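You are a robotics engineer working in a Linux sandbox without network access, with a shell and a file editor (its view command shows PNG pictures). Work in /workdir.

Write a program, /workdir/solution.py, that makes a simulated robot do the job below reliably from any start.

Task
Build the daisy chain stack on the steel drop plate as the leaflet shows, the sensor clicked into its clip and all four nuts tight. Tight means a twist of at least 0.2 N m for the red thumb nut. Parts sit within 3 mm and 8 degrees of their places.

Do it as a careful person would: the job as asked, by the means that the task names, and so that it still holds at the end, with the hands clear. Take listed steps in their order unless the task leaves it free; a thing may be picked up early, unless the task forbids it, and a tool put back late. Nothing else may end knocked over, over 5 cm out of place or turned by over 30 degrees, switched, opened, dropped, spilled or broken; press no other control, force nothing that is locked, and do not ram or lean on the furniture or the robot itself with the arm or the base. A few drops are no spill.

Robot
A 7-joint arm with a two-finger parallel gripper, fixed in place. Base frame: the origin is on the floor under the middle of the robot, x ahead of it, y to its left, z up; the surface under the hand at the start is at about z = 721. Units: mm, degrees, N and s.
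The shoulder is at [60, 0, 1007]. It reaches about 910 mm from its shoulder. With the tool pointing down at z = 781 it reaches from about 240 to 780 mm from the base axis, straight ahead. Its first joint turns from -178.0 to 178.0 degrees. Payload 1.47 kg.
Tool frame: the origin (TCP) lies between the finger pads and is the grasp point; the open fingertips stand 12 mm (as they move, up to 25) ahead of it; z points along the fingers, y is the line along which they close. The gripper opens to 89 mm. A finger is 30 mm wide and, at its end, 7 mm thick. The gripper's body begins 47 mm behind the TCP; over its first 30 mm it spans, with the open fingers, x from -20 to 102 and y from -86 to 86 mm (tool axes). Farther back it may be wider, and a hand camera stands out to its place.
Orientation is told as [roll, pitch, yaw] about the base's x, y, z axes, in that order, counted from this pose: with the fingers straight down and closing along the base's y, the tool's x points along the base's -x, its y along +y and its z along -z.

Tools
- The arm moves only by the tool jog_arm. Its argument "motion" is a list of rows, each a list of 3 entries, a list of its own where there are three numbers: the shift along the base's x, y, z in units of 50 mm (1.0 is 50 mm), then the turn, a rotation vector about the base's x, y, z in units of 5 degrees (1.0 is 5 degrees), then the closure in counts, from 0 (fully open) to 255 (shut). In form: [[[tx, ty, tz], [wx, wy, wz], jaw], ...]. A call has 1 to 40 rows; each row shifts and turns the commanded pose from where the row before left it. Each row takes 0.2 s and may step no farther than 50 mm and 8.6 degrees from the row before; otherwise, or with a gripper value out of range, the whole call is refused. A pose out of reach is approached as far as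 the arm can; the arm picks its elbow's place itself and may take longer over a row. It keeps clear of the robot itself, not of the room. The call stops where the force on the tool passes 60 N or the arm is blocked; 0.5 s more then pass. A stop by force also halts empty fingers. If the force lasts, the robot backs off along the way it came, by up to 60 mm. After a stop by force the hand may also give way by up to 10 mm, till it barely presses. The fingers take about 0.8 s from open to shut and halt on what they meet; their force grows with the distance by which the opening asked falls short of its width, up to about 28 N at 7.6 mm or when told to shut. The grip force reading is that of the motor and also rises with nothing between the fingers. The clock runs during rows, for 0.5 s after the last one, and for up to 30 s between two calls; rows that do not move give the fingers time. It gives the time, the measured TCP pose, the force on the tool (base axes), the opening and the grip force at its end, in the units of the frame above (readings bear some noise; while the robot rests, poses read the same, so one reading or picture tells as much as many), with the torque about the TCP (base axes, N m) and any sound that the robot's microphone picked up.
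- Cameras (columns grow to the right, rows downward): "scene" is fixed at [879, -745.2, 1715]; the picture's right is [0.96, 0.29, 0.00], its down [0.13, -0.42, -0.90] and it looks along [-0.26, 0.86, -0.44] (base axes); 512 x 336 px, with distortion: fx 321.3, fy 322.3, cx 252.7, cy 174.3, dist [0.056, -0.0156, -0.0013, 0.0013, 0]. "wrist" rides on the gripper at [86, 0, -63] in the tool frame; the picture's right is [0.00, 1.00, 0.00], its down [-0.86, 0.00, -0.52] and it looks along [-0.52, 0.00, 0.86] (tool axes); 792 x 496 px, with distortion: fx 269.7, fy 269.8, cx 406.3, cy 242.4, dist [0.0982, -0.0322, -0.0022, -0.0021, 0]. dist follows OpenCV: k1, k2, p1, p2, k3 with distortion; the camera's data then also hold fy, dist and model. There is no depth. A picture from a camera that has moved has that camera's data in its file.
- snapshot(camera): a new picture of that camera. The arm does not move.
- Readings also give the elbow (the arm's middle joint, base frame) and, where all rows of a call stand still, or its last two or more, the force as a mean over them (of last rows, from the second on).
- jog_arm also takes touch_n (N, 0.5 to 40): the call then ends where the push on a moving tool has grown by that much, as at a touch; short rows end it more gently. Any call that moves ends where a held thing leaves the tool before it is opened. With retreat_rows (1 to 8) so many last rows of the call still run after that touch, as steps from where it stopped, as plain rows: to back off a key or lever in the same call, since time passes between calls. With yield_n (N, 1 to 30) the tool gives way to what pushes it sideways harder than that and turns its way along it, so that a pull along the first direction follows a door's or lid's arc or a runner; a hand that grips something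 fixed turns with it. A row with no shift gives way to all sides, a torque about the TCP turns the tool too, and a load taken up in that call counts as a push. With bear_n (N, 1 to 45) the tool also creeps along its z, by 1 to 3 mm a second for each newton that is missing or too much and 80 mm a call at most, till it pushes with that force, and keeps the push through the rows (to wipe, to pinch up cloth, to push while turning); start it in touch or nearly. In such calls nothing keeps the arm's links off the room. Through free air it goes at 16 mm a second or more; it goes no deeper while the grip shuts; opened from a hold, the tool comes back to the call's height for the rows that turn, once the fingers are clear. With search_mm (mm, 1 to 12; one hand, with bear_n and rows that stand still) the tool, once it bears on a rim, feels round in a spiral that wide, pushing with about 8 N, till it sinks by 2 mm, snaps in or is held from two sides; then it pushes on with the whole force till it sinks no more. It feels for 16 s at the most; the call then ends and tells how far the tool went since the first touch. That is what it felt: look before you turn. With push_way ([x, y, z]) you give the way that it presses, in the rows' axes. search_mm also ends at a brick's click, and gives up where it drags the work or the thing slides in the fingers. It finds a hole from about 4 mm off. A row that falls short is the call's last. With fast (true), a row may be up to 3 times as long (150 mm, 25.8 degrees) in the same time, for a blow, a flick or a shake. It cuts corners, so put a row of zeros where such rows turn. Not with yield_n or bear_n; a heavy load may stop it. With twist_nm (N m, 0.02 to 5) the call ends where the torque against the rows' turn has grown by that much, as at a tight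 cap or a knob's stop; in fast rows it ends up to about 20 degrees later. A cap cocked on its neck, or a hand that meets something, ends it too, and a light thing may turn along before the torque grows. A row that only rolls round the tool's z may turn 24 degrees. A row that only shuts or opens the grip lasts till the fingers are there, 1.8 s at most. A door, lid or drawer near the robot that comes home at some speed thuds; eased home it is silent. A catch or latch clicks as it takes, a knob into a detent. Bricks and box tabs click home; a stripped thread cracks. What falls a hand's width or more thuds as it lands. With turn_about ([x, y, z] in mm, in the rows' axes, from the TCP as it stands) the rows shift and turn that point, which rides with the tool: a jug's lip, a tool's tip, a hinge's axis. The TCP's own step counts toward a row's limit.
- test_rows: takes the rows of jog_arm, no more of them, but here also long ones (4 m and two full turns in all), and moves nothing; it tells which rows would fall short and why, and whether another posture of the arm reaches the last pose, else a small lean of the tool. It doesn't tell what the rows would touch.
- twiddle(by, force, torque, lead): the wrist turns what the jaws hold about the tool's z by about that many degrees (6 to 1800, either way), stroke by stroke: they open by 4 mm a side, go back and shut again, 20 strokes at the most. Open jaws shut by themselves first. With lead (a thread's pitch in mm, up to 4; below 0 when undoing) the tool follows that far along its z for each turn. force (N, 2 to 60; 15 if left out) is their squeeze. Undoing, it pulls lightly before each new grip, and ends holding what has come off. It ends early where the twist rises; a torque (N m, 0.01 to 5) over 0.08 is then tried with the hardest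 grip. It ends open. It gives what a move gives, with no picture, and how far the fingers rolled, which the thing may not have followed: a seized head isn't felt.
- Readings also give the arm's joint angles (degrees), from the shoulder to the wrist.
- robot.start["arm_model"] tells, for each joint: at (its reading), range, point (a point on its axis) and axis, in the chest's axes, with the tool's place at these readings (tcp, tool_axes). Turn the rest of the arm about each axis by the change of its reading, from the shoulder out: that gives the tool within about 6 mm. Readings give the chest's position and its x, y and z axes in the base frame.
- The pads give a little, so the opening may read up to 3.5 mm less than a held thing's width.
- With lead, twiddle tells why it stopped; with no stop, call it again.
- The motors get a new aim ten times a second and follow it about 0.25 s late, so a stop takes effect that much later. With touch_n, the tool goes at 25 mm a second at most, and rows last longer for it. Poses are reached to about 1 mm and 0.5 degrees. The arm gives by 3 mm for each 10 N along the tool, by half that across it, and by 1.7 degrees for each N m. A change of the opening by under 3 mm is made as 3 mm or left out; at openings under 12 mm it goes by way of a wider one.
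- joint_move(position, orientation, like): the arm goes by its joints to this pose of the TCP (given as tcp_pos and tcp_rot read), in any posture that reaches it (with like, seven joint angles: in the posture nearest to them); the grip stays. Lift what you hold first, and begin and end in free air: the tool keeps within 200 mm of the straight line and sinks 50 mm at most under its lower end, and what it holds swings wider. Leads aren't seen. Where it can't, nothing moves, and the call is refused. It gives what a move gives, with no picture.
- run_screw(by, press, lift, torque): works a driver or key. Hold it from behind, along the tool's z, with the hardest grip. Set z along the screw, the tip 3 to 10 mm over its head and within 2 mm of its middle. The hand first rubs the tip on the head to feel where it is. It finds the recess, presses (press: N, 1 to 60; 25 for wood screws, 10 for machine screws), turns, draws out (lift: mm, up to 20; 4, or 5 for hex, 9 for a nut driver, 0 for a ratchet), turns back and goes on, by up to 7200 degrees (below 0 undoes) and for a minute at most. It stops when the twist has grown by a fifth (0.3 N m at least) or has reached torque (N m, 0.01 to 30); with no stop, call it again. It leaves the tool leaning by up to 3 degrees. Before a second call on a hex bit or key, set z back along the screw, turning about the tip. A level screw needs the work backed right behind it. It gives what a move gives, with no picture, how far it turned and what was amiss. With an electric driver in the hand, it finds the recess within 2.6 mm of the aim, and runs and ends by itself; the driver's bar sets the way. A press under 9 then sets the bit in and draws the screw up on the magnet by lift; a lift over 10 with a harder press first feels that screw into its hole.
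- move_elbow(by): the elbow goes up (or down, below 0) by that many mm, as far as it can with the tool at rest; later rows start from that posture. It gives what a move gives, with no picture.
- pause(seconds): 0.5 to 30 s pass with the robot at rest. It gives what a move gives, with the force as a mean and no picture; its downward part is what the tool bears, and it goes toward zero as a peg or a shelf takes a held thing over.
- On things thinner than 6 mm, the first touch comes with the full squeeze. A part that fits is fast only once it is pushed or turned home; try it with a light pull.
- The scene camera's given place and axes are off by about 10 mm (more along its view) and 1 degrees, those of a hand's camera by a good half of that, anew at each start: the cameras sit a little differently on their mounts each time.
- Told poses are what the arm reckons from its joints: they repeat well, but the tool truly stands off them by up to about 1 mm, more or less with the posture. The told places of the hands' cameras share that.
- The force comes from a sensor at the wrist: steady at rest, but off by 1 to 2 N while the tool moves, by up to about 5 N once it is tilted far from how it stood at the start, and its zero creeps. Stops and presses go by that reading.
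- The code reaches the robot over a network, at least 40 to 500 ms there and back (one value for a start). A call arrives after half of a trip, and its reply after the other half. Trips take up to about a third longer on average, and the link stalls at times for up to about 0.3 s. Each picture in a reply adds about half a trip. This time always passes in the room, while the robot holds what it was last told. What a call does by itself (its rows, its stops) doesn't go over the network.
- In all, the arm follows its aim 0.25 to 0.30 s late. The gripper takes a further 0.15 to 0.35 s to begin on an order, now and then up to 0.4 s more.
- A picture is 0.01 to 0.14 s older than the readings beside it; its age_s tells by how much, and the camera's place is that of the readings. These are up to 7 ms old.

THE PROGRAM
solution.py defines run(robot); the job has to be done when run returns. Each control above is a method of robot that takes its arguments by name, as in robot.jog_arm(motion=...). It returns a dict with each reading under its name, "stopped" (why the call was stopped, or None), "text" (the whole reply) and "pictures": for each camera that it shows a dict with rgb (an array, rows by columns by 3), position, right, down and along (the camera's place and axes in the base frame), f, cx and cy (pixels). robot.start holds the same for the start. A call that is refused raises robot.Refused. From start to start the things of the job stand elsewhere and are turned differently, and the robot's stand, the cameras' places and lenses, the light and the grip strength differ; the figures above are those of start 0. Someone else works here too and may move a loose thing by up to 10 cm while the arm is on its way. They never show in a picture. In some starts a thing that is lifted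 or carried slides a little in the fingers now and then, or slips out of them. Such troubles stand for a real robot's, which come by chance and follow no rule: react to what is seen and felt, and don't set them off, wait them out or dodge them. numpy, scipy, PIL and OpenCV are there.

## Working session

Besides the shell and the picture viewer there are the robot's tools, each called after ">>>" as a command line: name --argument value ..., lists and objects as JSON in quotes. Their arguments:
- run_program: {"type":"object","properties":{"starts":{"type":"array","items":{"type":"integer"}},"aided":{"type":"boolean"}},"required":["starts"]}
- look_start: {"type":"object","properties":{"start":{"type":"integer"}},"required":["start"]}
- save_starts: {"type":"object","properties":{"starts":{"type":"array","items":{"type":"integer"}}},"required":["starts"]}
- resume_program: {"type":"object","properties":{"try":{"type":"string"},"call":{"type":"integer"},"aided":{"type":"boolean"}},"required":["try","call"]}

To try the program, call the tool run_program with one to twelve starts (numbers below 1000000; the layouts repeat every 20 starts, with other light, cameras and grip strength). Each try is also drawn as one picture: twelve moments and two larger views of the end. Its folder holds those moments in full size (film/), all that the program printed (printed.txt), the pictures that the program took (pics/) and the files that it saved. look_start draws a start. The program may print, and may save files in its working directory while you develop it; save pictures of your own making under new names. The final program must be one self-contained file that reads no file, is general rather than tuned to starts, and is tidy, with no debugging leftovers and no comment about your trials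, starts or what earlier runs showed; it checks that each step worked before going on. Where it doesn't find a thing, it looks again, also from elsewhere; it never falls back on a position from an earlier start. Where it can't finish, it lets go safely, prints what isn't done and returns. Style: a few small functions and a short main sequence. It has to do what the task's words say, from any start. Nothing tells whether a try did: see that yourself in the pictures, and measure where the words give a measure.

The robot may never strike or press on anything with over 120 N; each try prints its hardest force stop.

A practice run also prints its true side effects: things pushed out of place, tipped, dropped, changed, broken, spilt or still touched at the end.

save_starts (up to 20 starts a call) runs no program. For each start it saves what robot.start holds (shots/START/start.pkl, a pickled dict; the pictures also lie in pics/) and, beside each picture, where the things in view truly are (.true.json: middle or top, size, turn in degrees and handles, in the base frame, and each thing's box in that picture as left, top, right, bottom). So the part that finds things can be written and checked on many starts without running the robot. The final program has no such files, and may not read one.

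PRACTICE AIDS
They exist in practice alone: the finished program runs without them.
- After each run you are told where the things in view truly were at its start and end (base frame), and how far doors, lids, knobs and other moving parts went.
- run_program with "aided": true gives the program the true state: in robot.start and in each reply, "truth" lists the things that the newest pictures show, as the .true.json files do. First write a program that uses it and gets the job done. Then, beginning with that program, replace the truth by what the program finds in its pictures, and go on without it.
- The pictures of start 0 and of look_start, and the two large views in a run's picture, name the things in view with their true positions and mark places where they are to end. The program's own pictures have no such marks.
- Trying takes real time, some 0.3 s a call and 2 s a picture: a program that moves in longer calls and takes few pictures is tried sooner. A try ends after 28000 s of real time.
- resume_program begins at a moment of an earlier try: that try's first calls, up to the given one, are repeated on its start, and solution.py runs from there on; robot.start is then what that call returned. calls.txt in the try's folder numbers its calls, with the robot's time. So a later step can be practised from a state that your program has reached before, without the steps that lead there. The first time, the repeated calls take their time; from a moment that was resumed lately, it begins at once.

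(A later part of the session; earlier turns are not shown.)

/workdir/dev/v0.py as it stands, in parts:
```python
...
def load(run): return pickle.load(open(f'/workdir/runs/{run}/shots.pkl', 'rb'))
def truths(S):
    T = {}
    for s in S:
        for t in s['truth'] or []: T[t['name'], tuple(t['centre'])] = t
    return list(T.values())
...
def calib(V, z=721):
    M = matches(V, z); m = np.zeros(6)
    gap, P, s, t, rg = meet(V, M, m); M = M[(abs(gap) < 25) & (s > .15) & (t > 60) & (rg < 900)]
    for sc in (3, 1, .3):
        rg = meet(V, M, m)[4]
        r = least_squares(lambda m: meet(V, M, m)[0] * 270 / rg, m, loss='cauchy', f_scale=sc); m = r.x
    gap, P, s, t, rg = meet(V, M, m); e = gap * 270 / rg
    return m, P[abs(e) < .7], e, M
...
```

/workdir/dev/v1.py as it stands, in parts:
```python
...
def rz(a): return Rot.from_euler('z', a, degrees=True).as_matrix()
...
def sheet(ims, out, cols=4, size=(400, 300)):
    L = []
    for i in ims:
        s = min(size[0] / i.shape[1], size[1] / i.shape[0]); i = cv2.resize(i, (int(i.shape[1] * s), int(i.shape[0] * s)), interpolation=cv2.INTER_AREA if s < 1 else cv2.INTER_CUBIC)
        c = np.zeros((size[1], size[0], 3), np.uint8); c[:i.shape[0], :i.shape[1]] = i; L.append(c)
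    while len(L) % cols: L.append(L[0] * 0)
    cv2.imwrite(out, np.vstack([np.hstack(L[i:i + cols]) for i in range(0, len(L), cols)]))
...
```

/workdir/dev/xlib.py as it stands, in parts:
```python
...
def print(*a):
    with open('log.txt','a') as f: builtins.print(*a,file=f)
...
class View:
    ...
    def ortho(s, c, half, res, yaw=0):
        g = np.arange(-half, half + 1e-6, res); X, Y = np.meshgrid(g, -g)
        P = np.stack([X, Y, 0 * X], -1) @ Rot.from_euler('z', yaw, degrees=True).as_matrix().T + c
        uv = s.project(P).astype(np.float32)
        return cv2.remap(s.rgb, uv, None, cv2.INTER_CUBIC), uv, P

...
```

>>> run_program --starts '[1,2,4,5,7,8,9,11,12,13,14,18]' --aided true

```text
start 1: the program ran to its end; ended at 56 s after 50 calls; force stops 0; side effects: none; picture: runs/008_start1/film.png
truly, at the start (base frame, mm): long brass spacer middle [476.0, 162.0, 725.0], turned 107.0 degrees; short silver spacer middle [528.0, 396.0, 719.0], turned 1.0 degrees; long brass spacer middle [494.0, 488.0, 725.0], turned 125.0 degrees; short silver spacer middle [411.0, 616.0, 719.0], turned 116.0 degrees; long brass spacer middle [507.0, 118.0, 725.0], turned 48.0 degrees; short silver spacer middle [755.0, 286.0, 719.0], turned 12.0 degrees; long brass spacer middle [571.0, 352.0, 731.0], turned -51.0 degrees; green daisy chain board middle [148.0, 531.0, 721.0], turned -78.0 degrees; blue daisy chain board middle [290.0, 654.0, 721.0], turned -152.0 degrees; red thumb nut middle [640.0, 159.0, 720.0], turned 166.0 degrees; red thumb nut middle [342.0, 360.0, 720.0], turned -16.0 degrees; red thumb nut middle [543.0, 531.0, 720.0], turned -3.0 degrees; red thumb nut middle [391.0, 308.0, 720.0], turned -68.0 degrees; purple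 shock sensor middle [453.0, 531.0, 721.0], turned -45.0 degrees; steel drop plate middle [397.0, 450.0, 743.0], turned -42.0 degrees
truly, at the end (base frame, mm): short silver spacer middle [557.0, 139.0, 719.0], turned -111.0 degrees; long brass spacer middle [476.0, 162.0, 725.0], turned 107.0 degrees; short silver spacer middle [528.0, 396.0, 719.0], turned 1.0 degrees; long brass spacer middle [494.0, 488.0, 725.0], turned 125.0 degrees; short silver spacer middle [411.0, 616.0, 719.0], turned 116.0 degrees; long brass spacer middle [507.0, 118.0, 725.0], turned 48.0 degrees; long brass spacer middle [571.0, 352.0, 731.0], turned -51.0 degrees; green daisy chain board middle [148.0, 531.0, 721.0], turned -78.0 degrees; blue daisy chain board middle [290.0, 654.0, 721.0], turned -152.0 degrees; red thumb nut middle [640.0, 159.0, 720.0], turned 166.0 degrees; red thumb nut middle [342.0, 360.0, 720.0], turned -16.0 degrees; red thumb nut middle [543.0, 531.0, 720.0], turned -3.0 degrees; red thumb nut middle [391.0, 308.0, 720.0], turned -68.0 degrees; purple shock sensor middle [453.0, 531.0, 721.0], turned -45.0 degrees; steel drop plate middle [397.0, 450.0, 743.0], turned -42.0 degrees; daisy chain stack leaflet middle [655.0, 688.0, 845.0], turned -44.0 degrees

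start 2: the program ran to its end; ended at 57 s after 50 calls; force stops 0; side effects: none; picture: runs/008_start2/film.png
truly, at the start (base frame, mm): short silver spacer middle [326.0, 324.0, 732.0], turned -9.0 degrees; long brass spacer middle [525.0, 196.0, 738.0], turned 16.0 degrees; long brass spacer middle [685.0, 29.0, 738.0], turned 94.0 degrees; short silver spacer middle [591.0, 377.0, 732.0], turned 142.0 degrees; long brass spacer middle [794.0, 117.0, 738.0], turned -120.0 degrees; short silver spacer middle [433.0, 76.0, 732.0], turned -4.0 degrees; long brass spacer middle [737.0, 90.0, 738.0], turned -150.0 degrees; green daisy chain board middle [270.0, 412.0, 735.0], turned -142.0 degrees; blue daisy chain board middle [392.0, 598.0, 735.0], turned 39.0 degrees; red thumb nut middle [641.0, 335.0, 734.0], turned 155.0 degrees; red thumb nut middle [678.0, 277.0, 734.0], turned 138.0 degrees; red thumb nut middle [558.0, 340.0, 734.0], turned 61.0 degrees; red thumb nut middle [345.0, 229.0, 734.0], turned 73.0 degrees; purple shock sensor middle [392.0, 491.0, 734.0], turned -117.0 degrees; steel drop plate middle [449.0, 304.0, 757.0], turned -49.0 degrees
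truly, at the end (base frame, mm): short silver spacer middle [326.0, 324.0, 732.0], turned -9.0 degrees; long brass spacer middle [525.0, 196.0, 738.0], turned 16.0 degrees; short silver spacer middle [557.0, 109.0, 738.0], turned 113.0 degrees; long brass spacer middle [685.0, 29.0, 738.0], turned 94.0 degrees; short silver spacer middle [591.0, 377.0, 732.0], turned 142.0 degrees; long brass spacer middle [794.0, 117.0, 738.0], turned -120.0 degrees; long brass spacer middle [737.0, 90.0, 738.0], turned -150.0 degrees; green daisy chain board middle [270.0, 412.0, 735.0], turned -142.0 degrees; blue daisy chain board middle [392.0, 598.0, 735.0], turned 39.0 degrees; red thumb nut middle [641.0, 335.0, 734.0], turned 155.0 degrees; red thumb nut middle [678.0, 277.0, 734.0], turned 138.0 degrees; red thumb nut middle [558.0, 340.0, 734.0], turned 61.0 degrees; red thumb nut middle [345.0, 229.0, 734.0], turned 73.0 degrees; purple shock sensor middle [392.0, 491.0, 734.0], turned -117.0 degrees; steel drop plate middle [449.0, 304.0, 757.0], turned -49.0 degrees; daisy chain stack leaflet middle [744.0, 444.0, 859.0], turned -49.0 degrees

start 4: the program ran to its end; ended at 67 s after 50 calls; force stops 0; side effects: none; picture: runs/008_start4/film.png
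truly, at the start (base frame, mm): short silver spacer middle [396.0, 295.0, 730.0], turned -89.0 degrees; long brass spacer middle [439.0, 541.0, 736.0], turned 90.0 degrees; short silver spacer middle [483.0, 193.0, 736.0], turned -99.0 degrees; long brass spacer middle [513.0, 536.0, 736.0], turned 78.0 degrees; short silver spacer middle [680.0, 295.0, 730.0], turned 30.0 degrees; long brass spacer middle [468.0, 464.0, 736.0], turned 104.0 degrees; short silver spacer middle [311.0, 337.0, 730.0], turned 126.0 degrees; long brass spacer middle [241.0, 354.0, 736.0], turned -178.0 degrees; green daisy chain board middle [313.0, 782.0, 732.0], turned 44.0 degrees; blue daisy chain board middle [247.0, 648.0, 732.0], turned -32.0 degrees; red thumb nut middle [500.0, 293.0, 737.0], turned -120.0 degrees; red thumb nut middle [720.0, 247.0, 731.0], turned 1.0 degrees; red thumb nut middle [532.0, 140.0, 731.0], turned 168.0 degrees; red thumb nut middle [336.0, 285.0, 731.0], turned -166.0 degrees; purple shock sensor middle [420.0, 624.0, 732.0], turned 70.0 degrees; steel drop plate middle [373.0, 451.0, 754.0], turned -46.0 degrees
truly, at the end (base frame, mm): short silver spacer middle [396.0, 295.0, 730.0], turned -89.0 degrees; long brass spacer middle [439.0, 541.0, 736.0], turned 90.0 degrees; short silver spacer middle [483.0, 193.0, 736.0], turned -99.0 degrees; long brass spacer middle [513.0, 536.0, 736.0], turned 78.0 degrees; long brass spacer middle [468.0, 464.0, 736.0], turned 104.0 degrees; short silver spacer middle [311.0, 337.0, 730.0], turned 126.0 degrees; long brass spacer middle [241.0, 354.0, 736.0], turned -178.0 degrees; green daisy chain board middle [313.0, 782.0, 732.0], turned 44.0 degrees; blue daisy chain board middle [247.0,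 648.0, 732.0], turned -32.0 degrees; red thumb nut middle [500.0, 293.0, 737.0], turned -120.0 degrees; red thumb nut middle [532.0, 140.0, 731.0], turned 168.0 degrees; red thumb nut middle [336.0, 285.0, 731.0], turned -166.0 degrees; purple shock sensor middle [420.0, 624.0, 732.0], turned 70.0 degrees; steel drop plate middle [373.0, 451.0, 754.0], turned -46.0 degrees; daisy chain stack leaflet middle [600.0, 670.0, 856.0], turned -46.0 degrees

start 5: the program ran to its end; ended at 58 s after 50 calls; force stops 0; side effects: none; picture: runs/008_start5/film.png
truly, at the start (base frame, mm): short silver spacer middle [508.0, 194.0, 730.0], turned 119.0 degrees; long brass spacer middle [268.0, 279.0, 736.0], turned -22.0 degrees; short silver spacer middle [255.0, 374.0, 730.0], turned -22.0 degrees; long brass spacer middle [316.0, 684.0, 736.0], turned 144.0 degrees; short silver spacer middle [387.0, 180.0, 730.0], turned 178.0 degrees; long brass spacer middle [310.0, 373.0, 736.0], turned -85.0 degrees; short silver spacer middle [581.0, 250.0, 730.0], turned 164.0 degrees; long brass spacer middle [283.0, 338.0, 736.0], turned 51.0 degrees; green daisy chain board middle [109.0, 461.0, 732.0], turned 97.0 degrees; blue daisy chain board middle [203.0, 661.0, 732.0], turned 56.0 degrees; red thumb nut middle [428.0, 318.0, 737.0], turned 4.0 degrees; red thumb nut middle [452.0, 514.0, 731.0], turned -122.0 degrees; red thumb nut middle [442.0, 626.0, 731.0], turned 108.0 degrees; red thumb nut middle [395.0, 601.0, 731.0], turned 123.0 degrees; purple shock sensor middle [127.0, 712.0, 732.0], turned 1.0 degrees; steel drop plate middle [289.0, 500.0, 754.0], turned -39.0 degrees
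truly, at the end (base frame, mm): long brass spacer middle [316.0, 684.0, 736.0], turned 144.0 degrees; green daisy chain board middle [109.0, 461.0, 732.0], turned 97.0 degrees; blue daisy chain board middle [203.0, 661.0, 732.0], turned 56.0 degrees; red thumb nut middle [452.0, 514.0, 731.0], turned -122.0 degrees; red thumb nut middle [442.0, 626.0, 731.0], turned 108.0 degrees; red thumb nut middle [395.0, 601.0, 731.0], turned 123.0 degrees; purple shock sensor middle [127.0, 712.0, 732.0], turned 1.0 degrees; steel drop plate middle [289.0, 500.0, 754.0], turned -39.0 degrees; daisy chain stack leaflet middle [444.0, 811.0, 856.0], turned -36.0 degrees

start 7: the program ran to its end; ended at 59 s after 50 calls; force stops 0; side effects: none; picture: runs/008_start7/film.png
truly, at the start (base frame, mm): short silver spacer middle [188.0, 343.0, 716.0], turned -35.0 degrees; long brass spacer middle [352.0, 515.0, 722.0], turned 100.0 degrees; short silver spacer middle [380.0, 453.0, 716.0], turned 123.0 degrees; short silver spacer middle [100.0, 477.0, 716.0], turned 26.0 degrees; long brass spacer middle [331.0, 208.0, 722.0], turned -6.0 degrees; short silver spacer middle [582.0, 424.0, 716.0], turned -25.0 degrees; long brass spacer middle [156.0, 371.0, 722.0], turned 116.0 degrees; green daisy chain board middle [10.0, 618.0, 719.0], turned 145.0 degrees; blue daisy chain board middle [313.0, 657.0, 719.0], turned 125.0 degrees; red thumb nut middle [80.0, 424.0, 718.0], turned 138.0 degrees; red thumb nut middle [532.0, 285.0, 718.0], turned 159.0 degrees; red thumb nut middle [278.0, 314.0, 718.0], turned -37.0 degrees; purple shock sensor middle [144.0, 568.0, 718.0], turned -173.0 degrees; steel drop plate middle [248.0, 487.0, 741.0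], turned -41.0 degrees
truly, at the end (base frame, mm): short silver spacer middle [188.0, 343.0, 716.0], turned -35.0 degrees; long brass spacer middle [352.0, 515.0, 722.0], turned 100.0 degrees; short silver spacer middle [380.0, 453.0, 716.0], turned 123.0 degrees; short silver spacer middle [100.0, 477.0, 716.0], turned 26.0 degrees; long brass spacer middle [156.0, 371.0, 722.0], turned 116.0 degrees; green daisy chain board middle [10.0, 618.0, 719.0], turned 145.0 degrees; blue daisy chain board middle [313.0, 657.0, 719.0], turned 125.0 degrees; red thumb nut middle [532.0, 285.0, 718.0], turned 159.0 degrees; red thumb nut middle [278.0, 314.0, 718.0], turned -37.0 degrees; purple shock sensor middle [144.0, 568.0, 718.0], turned -173.0 degrees; steel drop plate middle [248.0, 487.0, 741.0], turned -41.0 degrees; daisy chain stack leaflet middle [415.0, 809.0, 843.0], turned -37.0 degrees; red banana plug middle [527.0, 237.0, 717.0], turned 27.0 degrees

start 8: the program ran to its end; ended at 76 s after 50 calls; force stops 0; side effects: none; picture: runs/008_start8/film.png
truly, at the start (base frame, mm): short silver spacer middle [501.0, 464.0, 719.0], turned 3.0 degrees; long brass spacer middle [459.0, 365.0, 731.0], turned -175.0 degrees; short silver spacer middle [382.0, 409.0, 719.0], turned 66.0 degrees; long brass spacer middle [449.0, 507.0, 725.0], turned -163.0 degrees; short silver spacer middle [430.0, 137.0, 719.0], turned -111.0 degrees; long brass spacer middle [457.0, 281.0, 731.0], turned 104.0 degrees; long brass spacer middle [546.0, 441.0, 725.0], turned 162.0 degrees; green daisy chain board middle [34.0, 497.0, 721.0], turned 4.0 degrees; blue daisy chain board middle [115.0, 654.0, 721.0], turned -60.0 degrees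; red thumb nut middle [361.0, 593.0, 720.0], turned -69.0 degrees; red thumb nut middle [535.0, 277.0, 720.0], turned -46.0 degrees; red thumb nut middle [408.0, 464.0, 720.0], turned 49.0 degrees; red thumb nut middle [320.0, 327.0, 720.0], turned 155.0 degrees; purple shock sensor middle [311.0, 536.0, 721.0], turned 154.0 degrees; red banana plug middle [635.0, 199.0, 719.0], turned -32.0 degrees; red test lead middle [576.0, 91.0, 715.0]
truly, at the end (base frame, mm): short silver spacer middle [501.0, 464.0, 719.0], turned 3.0 degrees; long brass spacer middle [459.0, 365.0, 731.0], turned -175.0 degrees; short silver spacer middle [382.0, 409.0, 719.0], turned 66.0 degrees; long brass spacer middle [449.0, 507.0, 725.0], turned -163.0 degrees; long brass spacer middle [457.0, 281.0, 731.0], turned 104.0 degrees; long brass spacer middle [546.0, 441.0, 725.0], turned 162.0 degrees; green daisy chain board middle [34.0, 497.0, 721.0], turned 4.0 degrees; blue daisy chain board middle [115.0, 654.0, 721.0], turned -60.0 degrees; red thumb nut middle [361.0, 593.0, 720.0], turned -69.0 degrees; red thumb nut middle [535.0, 277.0, 720.0], turned -46.0 degrees; red thumb nut middle [408.0, 464.0, 720.0], turned 49.0 degrees; red thumb nut middle [320.0, 327.0, 720.0], turned 155.0 degrees; purple shock sensor middle [311.0, 536.0, 721.0], turned 154.0 degrees; steel drop plate middle [258.0, 455.0, 743.0], turned -38.0 degrees; daisy chain stack leaflet middle [491.0, 701.0, 845.0], turned -33.0 degrees; red banana plug middle [635.0, 199.0, 719.0], turned -32.0 degrees

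start 9: the program ran to its end; ended at 56 s after 50 calls; force stops 0; side effects: none; picture: runs/008_start9/film.png
truly, at the start (base frame, mm): short silver spacer middle [425.0, 554.0, 727.0], turned 14.0 degrees; long brass spacer middle [624.0, 281.0, 733.0], turned -154.0 degrees; short silver spacer middle [479.0, 72.0, 727.0], turned 169.0 degrees; long brass spacer middle [677.0, 280.0, 733.0], turned -44.0 degrees; short silver spacer middle [146.0, 398.0, 727.0], turned 48.0 degrees; long brass spacer middle [629.0, 399.0, 733.0], turned 125.0 degrees; long brass spacer middle [398.0, 147.0, 733.0], turned 100.0 degrees; green daisy chain board middle [262.0, 335.0, 729.0], turned -45.0 degrees; blue daisy chain board middle [193.0, 636.0, 729.0], turned -44.0 degrees; red thumb nut middle [383.0, 597.0, 728.0], turned -30.0 degrees; red thumb nut middle [662.0, 473.0, 728.0], turned 133.0 degrees; red thumb nut middle [311.0, 602.0, 728.0], turned -132.0 degrees; red thumb nut middle [452.0, 493.0, 728.0], turned 179.0 degrees; purple shock sensor middle [116.0, 525.0, 729.0], turned -156.0 degrees; steel drop plate middle [315.0, 463.0, 751.0], turned -45.0 degrees; daisy chain stack leaflet middle [540.0, 697.0, 853.0], turned -46.0 degrees
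truly, at the end (base frame, mm): short silver spacer middle [425.0, 554.0, 727.0], turned 14.0 degrees; short silver spacer middle [146.0, 398.0, 727.0], turned 48.0 degrees; short silver spacer middle [46.0, 550.0, 727.0], turned -130.0 degrees; green daisy chain board middle [262.0, 335.0, 729.0], turned -45.0 degrees; blue daisy chain board middle [193.0, 636.0, 729.0], turned -44.0 degrees; purple shock sensor middle [116.0, 525.0, 729.0], turned -156.0 degrees; steel drop plate middle [315.0, 463.0, 751.0], turned -45.0 degrees

start 11: the program ran to its end; ended at 59 s after 50 calls; force stops 0; side effects: none; picture: runs/008_start11/film.png
truly, at the start (base frame, mm): short silver spacer middle [671.0, 365.0, 720.0], turned -143.0 degrees; long brass spacer middle [280.0, 398.0, 726.0], turned 161.0 degrees; short silver spacer middle [426.0, 547.0, 720.0], turned 50.0 degrees; long brass spacer middle [281.0, 316.0, 726.0], turned 127.0 degrees; short silver spacer middle [321.0, 600.0, 720.0], turned -35.0 degrees; long brass spacer middle [482.0, 298.0, 732.0], turned 88.0 degrees; short silver spacer middle [350.0, 559.0, 720.0], turned -129.0 degrees; long brass spacer middle [344.0, 280.0, 726.0], turned -37.0 degrees; green daisy chain board middle [77.0, 520.0, 722.0], turned -79.0 degrees; blue daisy chain board middle [209.0, 678.0, 722.0], turned -44.0 degrees; red thumb nut middle [384.0, 305.0, 721.0], turned -28.0 degrees; red thumb nut middle [578.0, 222.0, 721.0], turned -94.0 degrees; red thumb nut middle [467.0, 520.0, 721.0], turned -116.0 degrees; red thumb nut middle [548.0, 390.0, 727.0], turned -57.0 degrees; purple shock sensor middle [341.0, 700.0, 722.0], turned 148.0 degrees; red test lead middle [641.0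, 90.0, 716.0]
truly, at the end (base frame, mm): long brass spacer middle [280.0, 398.0, 726.0], turned 161.0 degrees; short silver spacer middle [426.0, 547.0, 720.0], turned 50.0 degrees; long brass spacer middle [281.0, 316.0, 726.0], turned 127.0 degrees; short silver spacer middle [321.0, 600.0, 720.0], turned -35.0 degrees; long brass spacer middle [482.0, 298.0, 732.0], turned 88.0 degrees; short silver spacer middle [350.0, 559.0, 720.0], turned -129.0 degrees; long brass spacer middle [344.0, 280.0, 726.0], turned -37.0 degrees; green daisy chain board middle [77.0, 520.0, 722.0], turned -79.0 degrees; blue daisy chain board middle [209.0, 678.0, 722.0], turned -44.0 degrees; red thumb nut middle [384.0, 305.0, 721.0], turned -28.0 degrees; red thumb nut middle [467.0, 520.0, 721.0], turned -116.0 degrees; red thumb nut middle [548.0, 390.0, 727.0], turned -57.0 degrees; purple shock sensor middle [341.0, 700.0, 722.0], turned 148.0 degrees; steel drop plate middle [333.0, 454.0, 744.0], turned -38.0 degrees; daisy chain stack leaflet middle [612.0, 638.0, 846.0], turned -30.0 degrees

start 12: the program ran to its end; ended at 56 s after 50 calls; force stops 0; side effects: none; picture: runs/008_start12/film.png
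truly, at the start (base frame, mm): short silver spacer middle [490.0, 483.0, 732.0], turned -163.0 degrees; long brass spacer middle [359.0, 596.0, 738.0], turned -164.0 degrees; short silver spacer middle [374.0, 141.0, 732.0], turned -163.0 degrees; long brass spacer middle [268.0, 354.0, 738.0], turned -11.0 degrees; short silver spacer middle [124.0, 522.0, 732.0], turned -38.0 degrees; long brass spacer middle [520.0, 531.0, 738.0], turned -160.0 degrees; short silver spacer middle [288.0, 313.0, 732.0], turned 38.0 degrees; long brass spacer middle [448.0, 341.0, 744.0], turned -145.0 degrees; green daisy chain board middle [285.0, 681.0, 735.0], turned -144.0 degrees; blue daisy chain board middle [133.0, 714.0, 735.0], turned 65.0 degrees; red thumb nut middle [532.0, 232.0, 734.0], turned -151.0 degrees; red thumb nut middle [416.0, 285.0, 740.0], turned 112.0 degrees; red thumb nut middle [413.0, 559.0, 734.0], turned 39.0 degrees; red thumb nut middle [390.0, 222.0, 740.0], turned 154.0 degrees; purple shock sensor middle [406.0, 634.0, 734.0], turned -175.0 degrees; steel drop plate middle [283.0, 478.0, 757.0], turned -46.0 degrees
truly, at the end (base frame, mm): short silver spacer middle [490.0, 483.0, 732.0], turned -163.0 degrees; long brass spacer middle [359.0, 596.0, 738.0], turned -164.0 degrees; short silver spacer middle [374.0, 141.0, 732.0], turned -163.0 degrees; long brass spacer middle [268.0, 354.0, 738.0], turned -11.0 degrees; short silver spacer middle [124.0, 522.0, 732.0], turned -38.0 degrees; long brass spacer middle [520.0, 531.0, 738.0], turned -160.0 degrees; short silver spacer middle [288.0, 313.0, 732.0], turned 38.0 degrees; long brass spacer middle [482.0, 400.0, 744.0], turned -146.0 degrees; green daisy chain board middle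 [285.0, 681.0, 735.0], turned -144.0 degrees; blue daisy chain board middle [133.0, 714.0, 735.0], turned 65.0 degrees; red thumb nut middle [532.0, 232.0, 734.0], turned -151.0 degrees; red thumb nut middle [416.0, 285.0, 740.0], turned 112.0 degrees; red thumb nut middle [413.0, 559.0, 734.0], turned 39.0 degrees; red thumb nut middle [390.0, 222.0, 740.0], turned 154.0 degrees; purple shock sensor middle [406.0, 634.0, 734.0], turned -175.0 degrees; steel drop plate middle [283.0, 478.0, 757.0], turned -46.0 degrees

start 13: the program ran to its end; ended at 61 s after 50 calls; force stops 0; side effects: none; picture: runs/008_start13/film.png
truly, at the start (base frame, mm): short silver spacer middle [391.0, 358.0, 735.0], turned -43.0 degrees; long brass spacer middle [588.0, 265.0, 741.0], turned 42.0 degrees; short silver spacer middle [754.0, 351.0, 735.0], turned -85.0 degrees; long brass spacer middle [338.0, 348.0, 741.0], turned -26.0 degrees; short silver spacer middle [630.0, 168.0, 741.0], turned -77.0 degrees; long brass spacer middle [656.0, 100.0, 741.0], turned -142.0 degrees; short silver spacer middle [638.0, 342.0, 735.0], turned 14.0 degrees; long brass spacer middle [507.0, 55.0, 741.0], turned -22.0 degrees; green daisy chain board middle [434.0, 225.0, 737.0], turned 89.0 degrees; blue daisy chain board middle [276.0, 452.0, 737.0], turned 175.0 degrees; red thumb nut middle [526.0, 473.0, 736.0], turned -59.0 degrees; red thumb nut middle [707.0, 106.0, 736.0], turned -70.0 degrees; red thumb nut middle [582.0, 15.0, 736.0], turned -98.0 degrees; red thumb nut middle [620.0, 400.0, 736.0], turned -6.0 degrees; purple shock sensor middle [572.0, 439.0, 737.0], turned -141.0 degrees; red test lead middle [695.0, -31.0, 731.0]
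truly, at the end (base frame, mm): long brass spacer middle [588.0, 265.0, 741.0], turned 42.0 degrees; short silver spacer middle [754.0, 351.0, 735.0], turned -85.0 degrees; short silver spacer middle [630.0, 168.0, 741.0], turned -77.0 degrees; long brass spacer middle [656.0, 100.0, 741.0], turned -142.0 degrees; short silver spacer middle [638.0, 342.0, 735.0], turned 14.0 degrees; long brass spacer middle [507.0, 55.0, 741.0], turned -22.0 degrees; green daisy chain board middle [434.0, 225.0, 737.0], turned 89.0 degrees; blue daisy chain board middle [276.0, 452.0, 737.0], turned 175.0 degrees; red thumb nut middle [526.0, 473.0, 736.0], turned -59.0 degrees; red thumb nut middle [707.0, 106.0, 736.0], turned -70.0 degrees; red thumb nut middle [582.0, 15.0, 736.0], turned -98.0 degrees; red thumb nut middle [620.0, 400.0, 736.0], turned -6.0 degrees; purple shock sensor middle [572.0, 439.0, 737.0], turned -141.0 degrees; steel drop plate middle [491.0, 373.0, 759.0], turned -52.0 degrees; daisy chain stack leaflet middle [668.0, 641.0, 861.0], turned -56.0 degrees; red banana plug middle [786.0, 51.0, 735.0], turned -44.0 degrees

start 14: the program ran to its end; ended at 76 s after 50 calls; force stops 0; side effects: none; picture: runs/008_start14/film.png
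truly, at the start (base frame, mm): short silver spacer middle [700.0, 416.0, 718.0], turned 89.0 degrees; long brass spacer middle [516.0, 56.0, 724.0], turned -147.0 degrees; short silver spacer middle [582.0, 387.0, 718.0], turned -78.0 degrees; long brass spacer middle [427.0, 278.0, 724.0], turned 72.0 degrees; long brass spacer middle [461.0, 244.0, 724.0], turned 65.0 degrees; short silver spacer middle [653.0, 136.0, 718.0], turned -5.0 degrees; long brass spacer middle [378.0, 538.0, 724.0], turned -25.0 degrees; green daisy chain board middle [252.0, 538.0, 721.0], turned 30.0 degrees; blue daisy chain board middle [545.0, 526.0, 721.0], turned -25.0 degrees; red thumb nut middle [820.0, 353.0, 720.0], turned 179.0 degrees; red thumb nut middle [596.0, 226.0, 726.0], turned 164.0 degrees; red thumb nut middle [688.0, 343.0, 722.0], turned -34.0 degrees; red thumb nut middle [443.0, 160.0, 720.0], turned 137.0 degrees; purple shock sensor middle [413.0, 584.0, 720.0], turned -180.0 degrees; steel drop plate middle [448.0, 420.0, 743.0], turned -49.0 degrees
truly, at the end (base frame, mm): long brass spacer middle [516.0, 56.0, 724.0], turned -147.0 degrees; short silver spacer middle [582.0, 387.0, 718.0], turned -78.0 degrees; long brass spacer middle [427.0, 278.0, 724.0], turned 72.0 degrees; long brass spacer middle [461.0, 244.0, 724.0], turned 65.0 degrees; short silver spacer middle [653.0, 136.0, 718.0], turned -5.0 degrees; long brass spacer middle [378.0, 538.0, 724.0], turned -25.0 degrees; green daisy chain board middle [252.0, 538.0, 721.0], turned 30.0 degrees; blue daisy chain board middle [545.0, 526.0, 721.0], turned -25.0 degrees; red thumb nut middle [820.0, 353.0, 720.0], turned 179.0 degrees; red thumb nut middle [596.0, 226.0, 726.0],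 turned 164.0 degrees; red thumb nut middle [688.0, 343.0, 722.0], turned -34.0 degrees; red thumb nut middle [443.0, 160.0, 720.0], turned 137.0 degrees; purple shock sensor middle [413.0, 584.0, 720.0], turned -180.0 degrees; steel drop plate middle [448.0, 420.0, 743.0], turned -49.0 degrees; daisy chain stack leaflet middle [702.0, 664.0, 845.0], turned -50.0 degrees

start 18: the program ran to its end; ended at 56 s after 50 calls; force stops 0; side effects: none; picture: runs/008_start18/film.png
truly, at the start (base frame, mm): short silver spacer middle [441.0, 455.0, 724.0], turned -147.0 degrees; long brass spacer middle [227.0, 405.0, 730.0], turned 60.0 degrees; short silver spacer middle [448.0, 363.0, 730.0], turned 76.0 degrees; long brass spacer middle [499.0, 502.0, 730.0], turned 72.0 degrees; short silver spacer middle [202.0, 442.0, 724.0], turned -44.0 degrees; long brass spacer middle [386.0, 585.0, 730.0], turned 74.0 degrees; short silver spacer middle [514.0, 541.0, 724.0], turned 40.0 degrees; green daisy chain board middle [105.0, 587.0, 726.0], turned -9.0 degrees; blue daisy chain board middle [265.0, 793.0, 726.0], turned 134.0 degrees; red thumb nut middle [655.0, 451.0, 725.0], turned -168.0 degrees; red thumb nut middle [332.0, 356.0, 725.0], turned -38.0 degrees; red thumb nut middle [553.0, 217.0, 725.0], turned 136.0 degrees; red thumb nut middle [599.0, 279.0, 725.0], turned 22.0 degrees; purple shock sensor middle [460.0, 581.0, 726.0], turned 58.0 degrees; steel drop plate middle [312.0, 497.0, 748.0], turned -44.0 degrees
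truly, at the end (base frame, mm): short silver spacer middle [441.0, 455.0, 724.0], turned -147.0 degrees; short silver spacer middle [448.0, 363.0, 730.0], turned 76.0 degrees; long brass spacer middle [499.0, 502.0, 730.0], turned 72.0 degrees; long brass spacer middle [386.0, 585.0, 730.0], turned 74.0 degrees; short silver spacer middle [514.0, 541.0, 724.0], turned 40.0 degrees; long brass spacer middle [437.0, 303.0, 736.0], turned 88.0 degrees; green daisy chain board middle [105.0, 587.0, 726.0], turned -9.0 degrees; blue daisy chain board middle [265.0, 793.0, 726.0], turned 134.0 degrees; red thumb nut middle [655.0, 451.0, 725.0], turned -168.0 degrees; red thumb nut middle [553.0, 217.0, 725.0], turned 136.0 degrees; red thumb nut middle [599.0, 279.0, 725.0], turned 22.0 degrees; purple shock sensor middle [460.0, 581.0, 726.0], turned 58.0 degrees; steel drop plate middle [312.0, 497.0, 748.0], turned -44.0 degrees; daisy chain stack leaflet middle [588.0, 701.0, 851.0], turned -43.0 degrees; red banana plug middle [667.0, 241.0, 724.0], turned -70.0 degrees; yellow banana plug middle [660.0, 191.0, 724.0], turned -99.0 degrees
```

```bash
cd /workdir; for s in 1 2 4 5 7 8 9 11 12 13 14 18; do grep -h '^t[01]' runs/008_start$s/log.txt | cut -c9-14 | tr '\n' ' '; echo; done; grep '^{' runs/008_start1/log.txt | cut -c1-1200; head -16 runs/008_start8/log.txt | cut -c1-70
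```

```text
33887. 33962. 
33887. 33961. 
33907. 33980. 
33910. 33982. 
33854. 33932. 
33855. 33944. 
33887. 33958. 
33912. 33980. 
33856. 33932. 
33855. 33933. 
33911. 33990. 
33881. 33952. 
{'stopped': None, 'text': 'every row is in reach', 'every row is in reach': '', 'truth': [{'name': 'long brass spacer', 'centre': [476.0, 162.0, 725.0], 'size': [14.0, 14.0, 24.0], 'yaw': 107.0, 'tilt': 0, 'foot_top_z': [713.0, 737.0]}, {'name': 'short silver spacer', 'centre': [528.0, 396.0, 719.0], 'size': [14.0, 14.0, 12.0], 'yaw': 1.0, 'tilt': 0, 'foot_top_z': [713.0, 725.0]}, {'name': 'long brass spacer', 'centre': [494.0, 488.0, 725.0], 'size': [14.0, 14.0, 24.0], 'yaw': 125.0, 'tilt': 0, 'foot_top_z': [713.0, 737.0]}, {'name': 'short silver spacer', 'centre': [411.0, 616.0, 719.0], 'size': [14.0, 14.0, 12.0], 'yaw': 116.0, 'tilt': 0, 'foot_top_z': [713.0, 725.0]}, {'name': 'long brass spacer', 'centre': [507.0, 118.0, 725.0], 'size': [14.0, 14.0, 24.0], 'yaw': 48.0, 'tilt': 0, 'foot_top_z': [713.0, 737.0]}, {'name': 'long brass spacer', 'centre': [571.0, 352.0, 731.0], 'size': [14.0, 14.0, 24.0], 'yaw': -51.0, 'tilt': 0, 'foot_top_z': [719.0, 743.0]}, {'name': 'green daisy chain board', 'centre': [148.0, 531.0, 721.0], 'size': [132.0, 77.0, 17.0], 'yaw': -78.0, 'tilt': 0, 'foot_top_z': [713.0, 729.0]}, {'name': 'blue daisy chain board', 'centre': [290.0, 654.0, 721.0], 'size
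{'stopped': None, 'text': 'would fall short: row 12, 13, 14, 15, 16, 17 (row 12: the arm is stretched; short by 6.0 mm and 2.0 degrees; no clear posture reaches the last pose from here)', 'would fall short': 'row 12, 13, 14, 15, 16, 17 (row 12: the arm is stretched; short by 6.0 mm and 2.0 degrees; no clear posture reaches the last pose from here)', 'truth': [{'name': 'long brass spacer', 'centre': [476.0, 162.0, 725.0], 'size': [14.0, 14.0, 24.0], 'yaw': 107.0, 'tilt': 0, 'foot_top_z': [713.0, 737.0]}, {'name': 'short silver spacer', 'centre': [528.0, 396.0, 719.0], 'size': [14.0, 14.0, 12.0], 'yaw': 1.0, 'tilt': 0, 'foot_top_z': [713.0, 725.0]}, {'name': 'long brass spacer', 'centre': [494.0, 488.0, 725.0], 'size': [14.0, 14.0, 24.0], 'yaw': 125.0, 'tilt': 0, 'foot_top_z': [713.0, 737.0]}, {'name': 'short silver spacer', 'centre': [411.0, 616.0, 719.0], 'size': [14.0, 14.0, 12.0], 'yaw': 116.0, 'tilt': 0, 'foot_top_z': [713.0, 725.0]}, {'name': 'long brass spacer', 'centre': [507.0, 118.0, 725.0], 'size': [14.0, 14.0, 24.0], 'yaw': 48.0, 'tilt': 0, 'foot_top_z': [713.0, 737.0]}, {'name': 'long brass spacer', 'centre': [571.0, 352.0, 731.0], 'size': [14.0, 14.0, 24.0], 'yaw': -51.
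{'stopped': None, 'text': "would fall short: row 15, 16, 17, 18 (row 15: the arm would meet the robot's body; short by 12.0 mm and 4.0 degrees; no clear posture reaches the last pose from here; it does with the tool turned by [18.0, 15.0, 19.0] degrees about the base axes)", 'would fall short': "row 15, 16, 17, 18 (row 15: the arm would meet the robot's body; short by 12.0 mm and 4.0 degrees; no clear posture reaches the last pose from here; it does with the tool turned by [18.0, 15.0, 19.0] degrees about the base axes)", 'truth': [{'name': 'long brass spacer', 'centre': [476.0, 162.0, 725.0], 'size': [14.0, 14.0, 24.0], 'yaw': 107.0, 'tilt': 0, 'foot_top_z': [713.0, 737.0]}, {'name': 'short silver spacer', 'centre': [528.0, 396.0, 719.0], 'size': [14.0, 14.0, 12.0], 'yaw': 1.0, 'tilt': 0, 'foot_top_z': [713.0, 725.0]}, {'name': 'long brass spacer', 'centre': [494.0, 488.0, 725.0], 'size': [14.0, 14.0, 24.0], 'yaw': 125.0, 'tilt': 0, 'foot_top_z': [713.0, 737.0]}, {'name': 'short silver spacer', 'centre': [411.0, 616.0, 719.0], 'size': [14.0, 14.0, 12.0], 'yaw': 116.0, 'tilt': 0, 'foot_top_z': [713.0, 725.0]}, {'name': 'long brass spacer', 'centre': [507.0, 118.0, 725.0], 'size': [
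{'at': [69.77, -5.59, 0.16, 118.95, -0.02, 66.58, -110.06], 'range': [[-175.0, 175.0], [-116.0, 118.0], [-175.0, 175.0], [-3.0, 181.0], [-175.0, 175.0], [-95.0, 178.0], [-175.0, 175.0]], 'point': [[60.0, 0.0, 0.0], [60.0, 0.0, 0.0], [50.1, -26.8, 291.6], [68.1, 22.3, 296.7], [186.5, 346.5, 232.0], [186.5, 346.5, 232.0], [212.7, 417.9, 135.1]], 'axis': [[0.0, 0.0, 1.0], [-0.9383, 0.3458, 0.0], [-0.0337, -0.0914, 0.9952], [-0.9393, 0.3432, -0.0003], [0.3152, 0.8622, -0.3966], [-0.9393, 0.3431, -0.0006], [0.0009, 0.0007, -1.0]], 'slides': [False, False, False, False, False, False, False], 'tcp': [212.8, 418.0, -14.7], 'tool_axes': [[-1.0, 0.0001, -0.0009], [0.0001, 1.0, 0.0007], [0.0009, 0.0007, -1.0]]}
t0 1799033855.467765
jm 3.9 [454.8, 216.9, 1020.1] [-0.1, 0.0, -151.1] F [0.0, 0.0, 0.0] T 
s 7.1 [59.1, 333.3, 945.9] [0.2, 14.9, -89.8] F [0.1, -0.1, 0.0] T [0.
s 9.6 [201.2, 302.2, 946.9] [0.0, 15.1, -115.1] F [-0.4, -0.1, 0.0] T 
s 12.1 [314.7, 214.2, 947.2] [0.0, 14.9, -140.3] F [-0.3, 0.1, 0.1] T 
s 14.7 [382.1, 86.3, 946.3] [-0.3, 15.0, -164.7] F [-0.1, 0.0, 0.2] T 
s 17.2 [387.6, -57.9, 946.7] [0.2, 15.1, 169.7] F [-0.2, 0.2, -0.2] T 
s 20.3 [657.7, 0.8, 961.7] [-0.2, 29.8, -179.7] F [-0.1, -0.2, -0.1] T
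s 23.1 [613.1, 223.2, 963.7] [0.6, 30.2, -158.3] F [0.1, -0.3, 0.3] T 
s 25.9 [489.8, 414.1, 962.0] [0.0, 30.0, -135.6] F [-0.3, -0.6, 0.4] T
s 28.8 [301.8, 546.7, 963.2] [-0.3, 29.9, -114.2] F [-0.6, 0.1, 0.3] T
s 31.7 [81.2, 595.7, 962.1] [0.2, 29.9, -91.9] F [0.1, 0.1, 0.0] T [-0
c 36.5 [259.0, 455.4, 885.3] [-0.3, 0.3, 21.6] F [-0.2, 0.2, -0.1] T [
c 40.1 [320.6, 395.2, 860.7] [-0.3, 29.8, -43.8] F [-0.1, -0.4, 0.3] T
c 43.9 [269.4, 482.0, 883.3] [0.4, -9.9, -113.6] F [0.2, 0.3, 0.1] T [
c 47.6 [171.5, 460.2, 861.6] [-0.1, 30.0, 176.5] F [0.3, 0.2, 0.2] T [
```

```bash
cd /workdir && cat > /tmp/s3.py <<'E'
import sys; sys.path.insert(0,'dev')
from v1 import *
import warnings; warnings.simplefilter('ignore')
ims=[]
for st in (1,2,4,5,7,8,9,11,12,13,14,18):
    S=load(f'008_start{st}'); T=truths(S); pl=[t for t in T if 'drop' in t['name']][0]; z0=pl['foot_top_z'][0]
    for names in (('survey',),('survey','orbit')):
        t0=time.time(); View.mount=np.zeros(6)
        V=[View(s['pic']) for s in S if s['name'] in names]
        m,P,e,M=calib(V); h, b = np.histogram(P[:, 2] - z0, np.arange(-6.5, 8, 1))
        print(st,m,len(e),np.median(abs(e)).round(2),h,round(time.time()-t0,1))
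    c=np.array([*pl['centre'][:2],z0+6.])+rz(pl['yaw'])[:,0]*100
    L=[]
    for v in V[:10]:
        im,uv,_=v.ortho(c,520,1.5,pl['yaw']); im=im.astype(np.float32)
        ok=((uv>2)&(uv<[790,494])).all(-1)&((uv[...,1]<290)|(abs(uv[...,0]-400)<95)); im[~ok]=np.nan; L.append(im[90:560])
    ims.append(np.nan_to_num(np.nanmedian(L,0)).astype(np.uint8)[...,::-1])
sheet(ims,'/tmp/a.png',3,(600,406))
E
python /tmp/s3.py
```

```text
1 [ -2.78  10.85 -19.14  -0.35   0.41   0.07] 391 0.35 [0 0 0 0 0 0 0 0 0 0 0 0 0 0] 2.5
1 [-2.74 -1.49 -0.78  0.01  0.42  0.08] 1078 0.47 [  0   2   2   8  12  22 109 102  47  23  15  11  10   5] 4.0
2 [ 2.09  8.79  3.41  0.07  0.29 -0.47] 360 0.35 [0 0 0 5 0 0 0 0 0 0 0 0 0 0] 2.6
2 [ 2.06  0.82 14.83  0.27  0.28 -0.48] 955 0.53 [  0   3   1   3  12  56 105  67  23  17   1   6   4   1] 4.0
4 [  0.48  23.19 -20.01  -0.93   0.45   1.15] 328 0.67 [0 0 0 0 0 0 0 0 0 0 0 0 0 0] 2.6
4 [ 0.93 -2.1  14.2  -0.23  0.37  1.15] 744 0.65 [ 2  4  4  2 23 52 50 29 10  9  5  7  6  2] 4.2
5 [-4.89  4.7  -0.55 -0.23  0.23  0.29] 478 0.39 [0 0 1 0 0 0 0 0 0 0 0 0 1 0] 2.7
5 [-5.58 -0.44  7.04 -0.31  0.26  0.25] 1301 0.46 [  1   1   2   1   2   7   2  15  75 178 105  37  14   8] 4.3
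7 [ -0.23   9.22 -26.21  -0.26  -0.08   0.64] 647 0.3 [0 0 0 0 0 0 0 0 1 1 0 0 1 0] 2.7
7 [ 1.41 -3.52 -8.45  0.17 -0.06  0.81] 1389 0.4 [  0   3   4   6   7  13  82 125 111  52  40  11  11  14] 4.3
8 [  5.82   2.35 -12.49  -0.41  -0.63  -0.47] 514 0.21 [0 0 0 0 0 0 2 0 0 1 0 1 1 0] 2.6
8 [ 6.03 -2.62 -4.51 -0.21 -0.65 -0.48] 1238 0.27 [  1   4   1   4  11  33  93 161 109  39  11  11   6   8] 3.6
9 [  0.53  17.45 -18.2   -0.6   -0.29   0.32] 499 0.31 [0 0 0 0 0 0 0 0 0 0 0 0 0 0] 2.6
9 [ 1.13  3.13  3.96 -0.27 -0.36  0.34] 1357 0.4 [  1   1   6   8  17  66 138 195  78  21   6  10   3   2] 4.3
11 [ -3.42  11.87 -19.5   -0.33   0.1   -0.46] 377 0.27 [0 0 0 0 0 0 0 0 0 0 0 0 0 0] 2.6
11 [-3.4  -1.74  0.38 -0.04  0.1  -0.46] 1022 0.4 [ 0  2  1  3  9 39 84 85 35 14  7  6 19  6] 3.9
12 [ -0.82 -19.55  36.98   0.29   0.     0.05] 408 0.55 [0 0 1 0 1 0 0 0 0 0 0 1 0 1] 2.7
12 [ 1.57  6.55 -1.21 -0.39 -0.21  0.09] 913 0.62 [ 0  0  3  2  2  4 10 41 54 45 27 13  9  6] 4.2
13 [  0.62  13.26 -20.91  -0.51  -0.38  -0.  ] 503 0.3 [0 0 0 0 0 0 0 0 0 0 0 0 0 0] 2.6
13 [ 0.54  2.15 -4.24 -0.1  -0.41 -0.02] 1697 0.29 [  2   4  11  13  50 158 267 244  58  23   4   9   3   8] 4.5
14 [ -4.2   16.66 -20.85   0.01   0.52  -0.7 ] 331 0.46 [0 0 0 0 0 0 0 0 0 0 0 1 0 0] 3.0
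14 [-3.51  0.13  2.94  0.42  0.44 -0.72] 1171 0.31 [  0   3   0   3   1   5  14  54 146 180  99  33  14   8] 4.4
18 [ -2.67  30.1  -42.44  -0.83   0.59  -0.76] 421 0.38 [0 0 0 0 0 0 0 0 0 0 0 0 0 0] 2.7
18 [-1.01  3.35 -4.34 -0.03  0.52 -0.69] 995 0.42 [  2   0   2   2   8  13  46 101  80  41  15   6   6   9] 4.4
```

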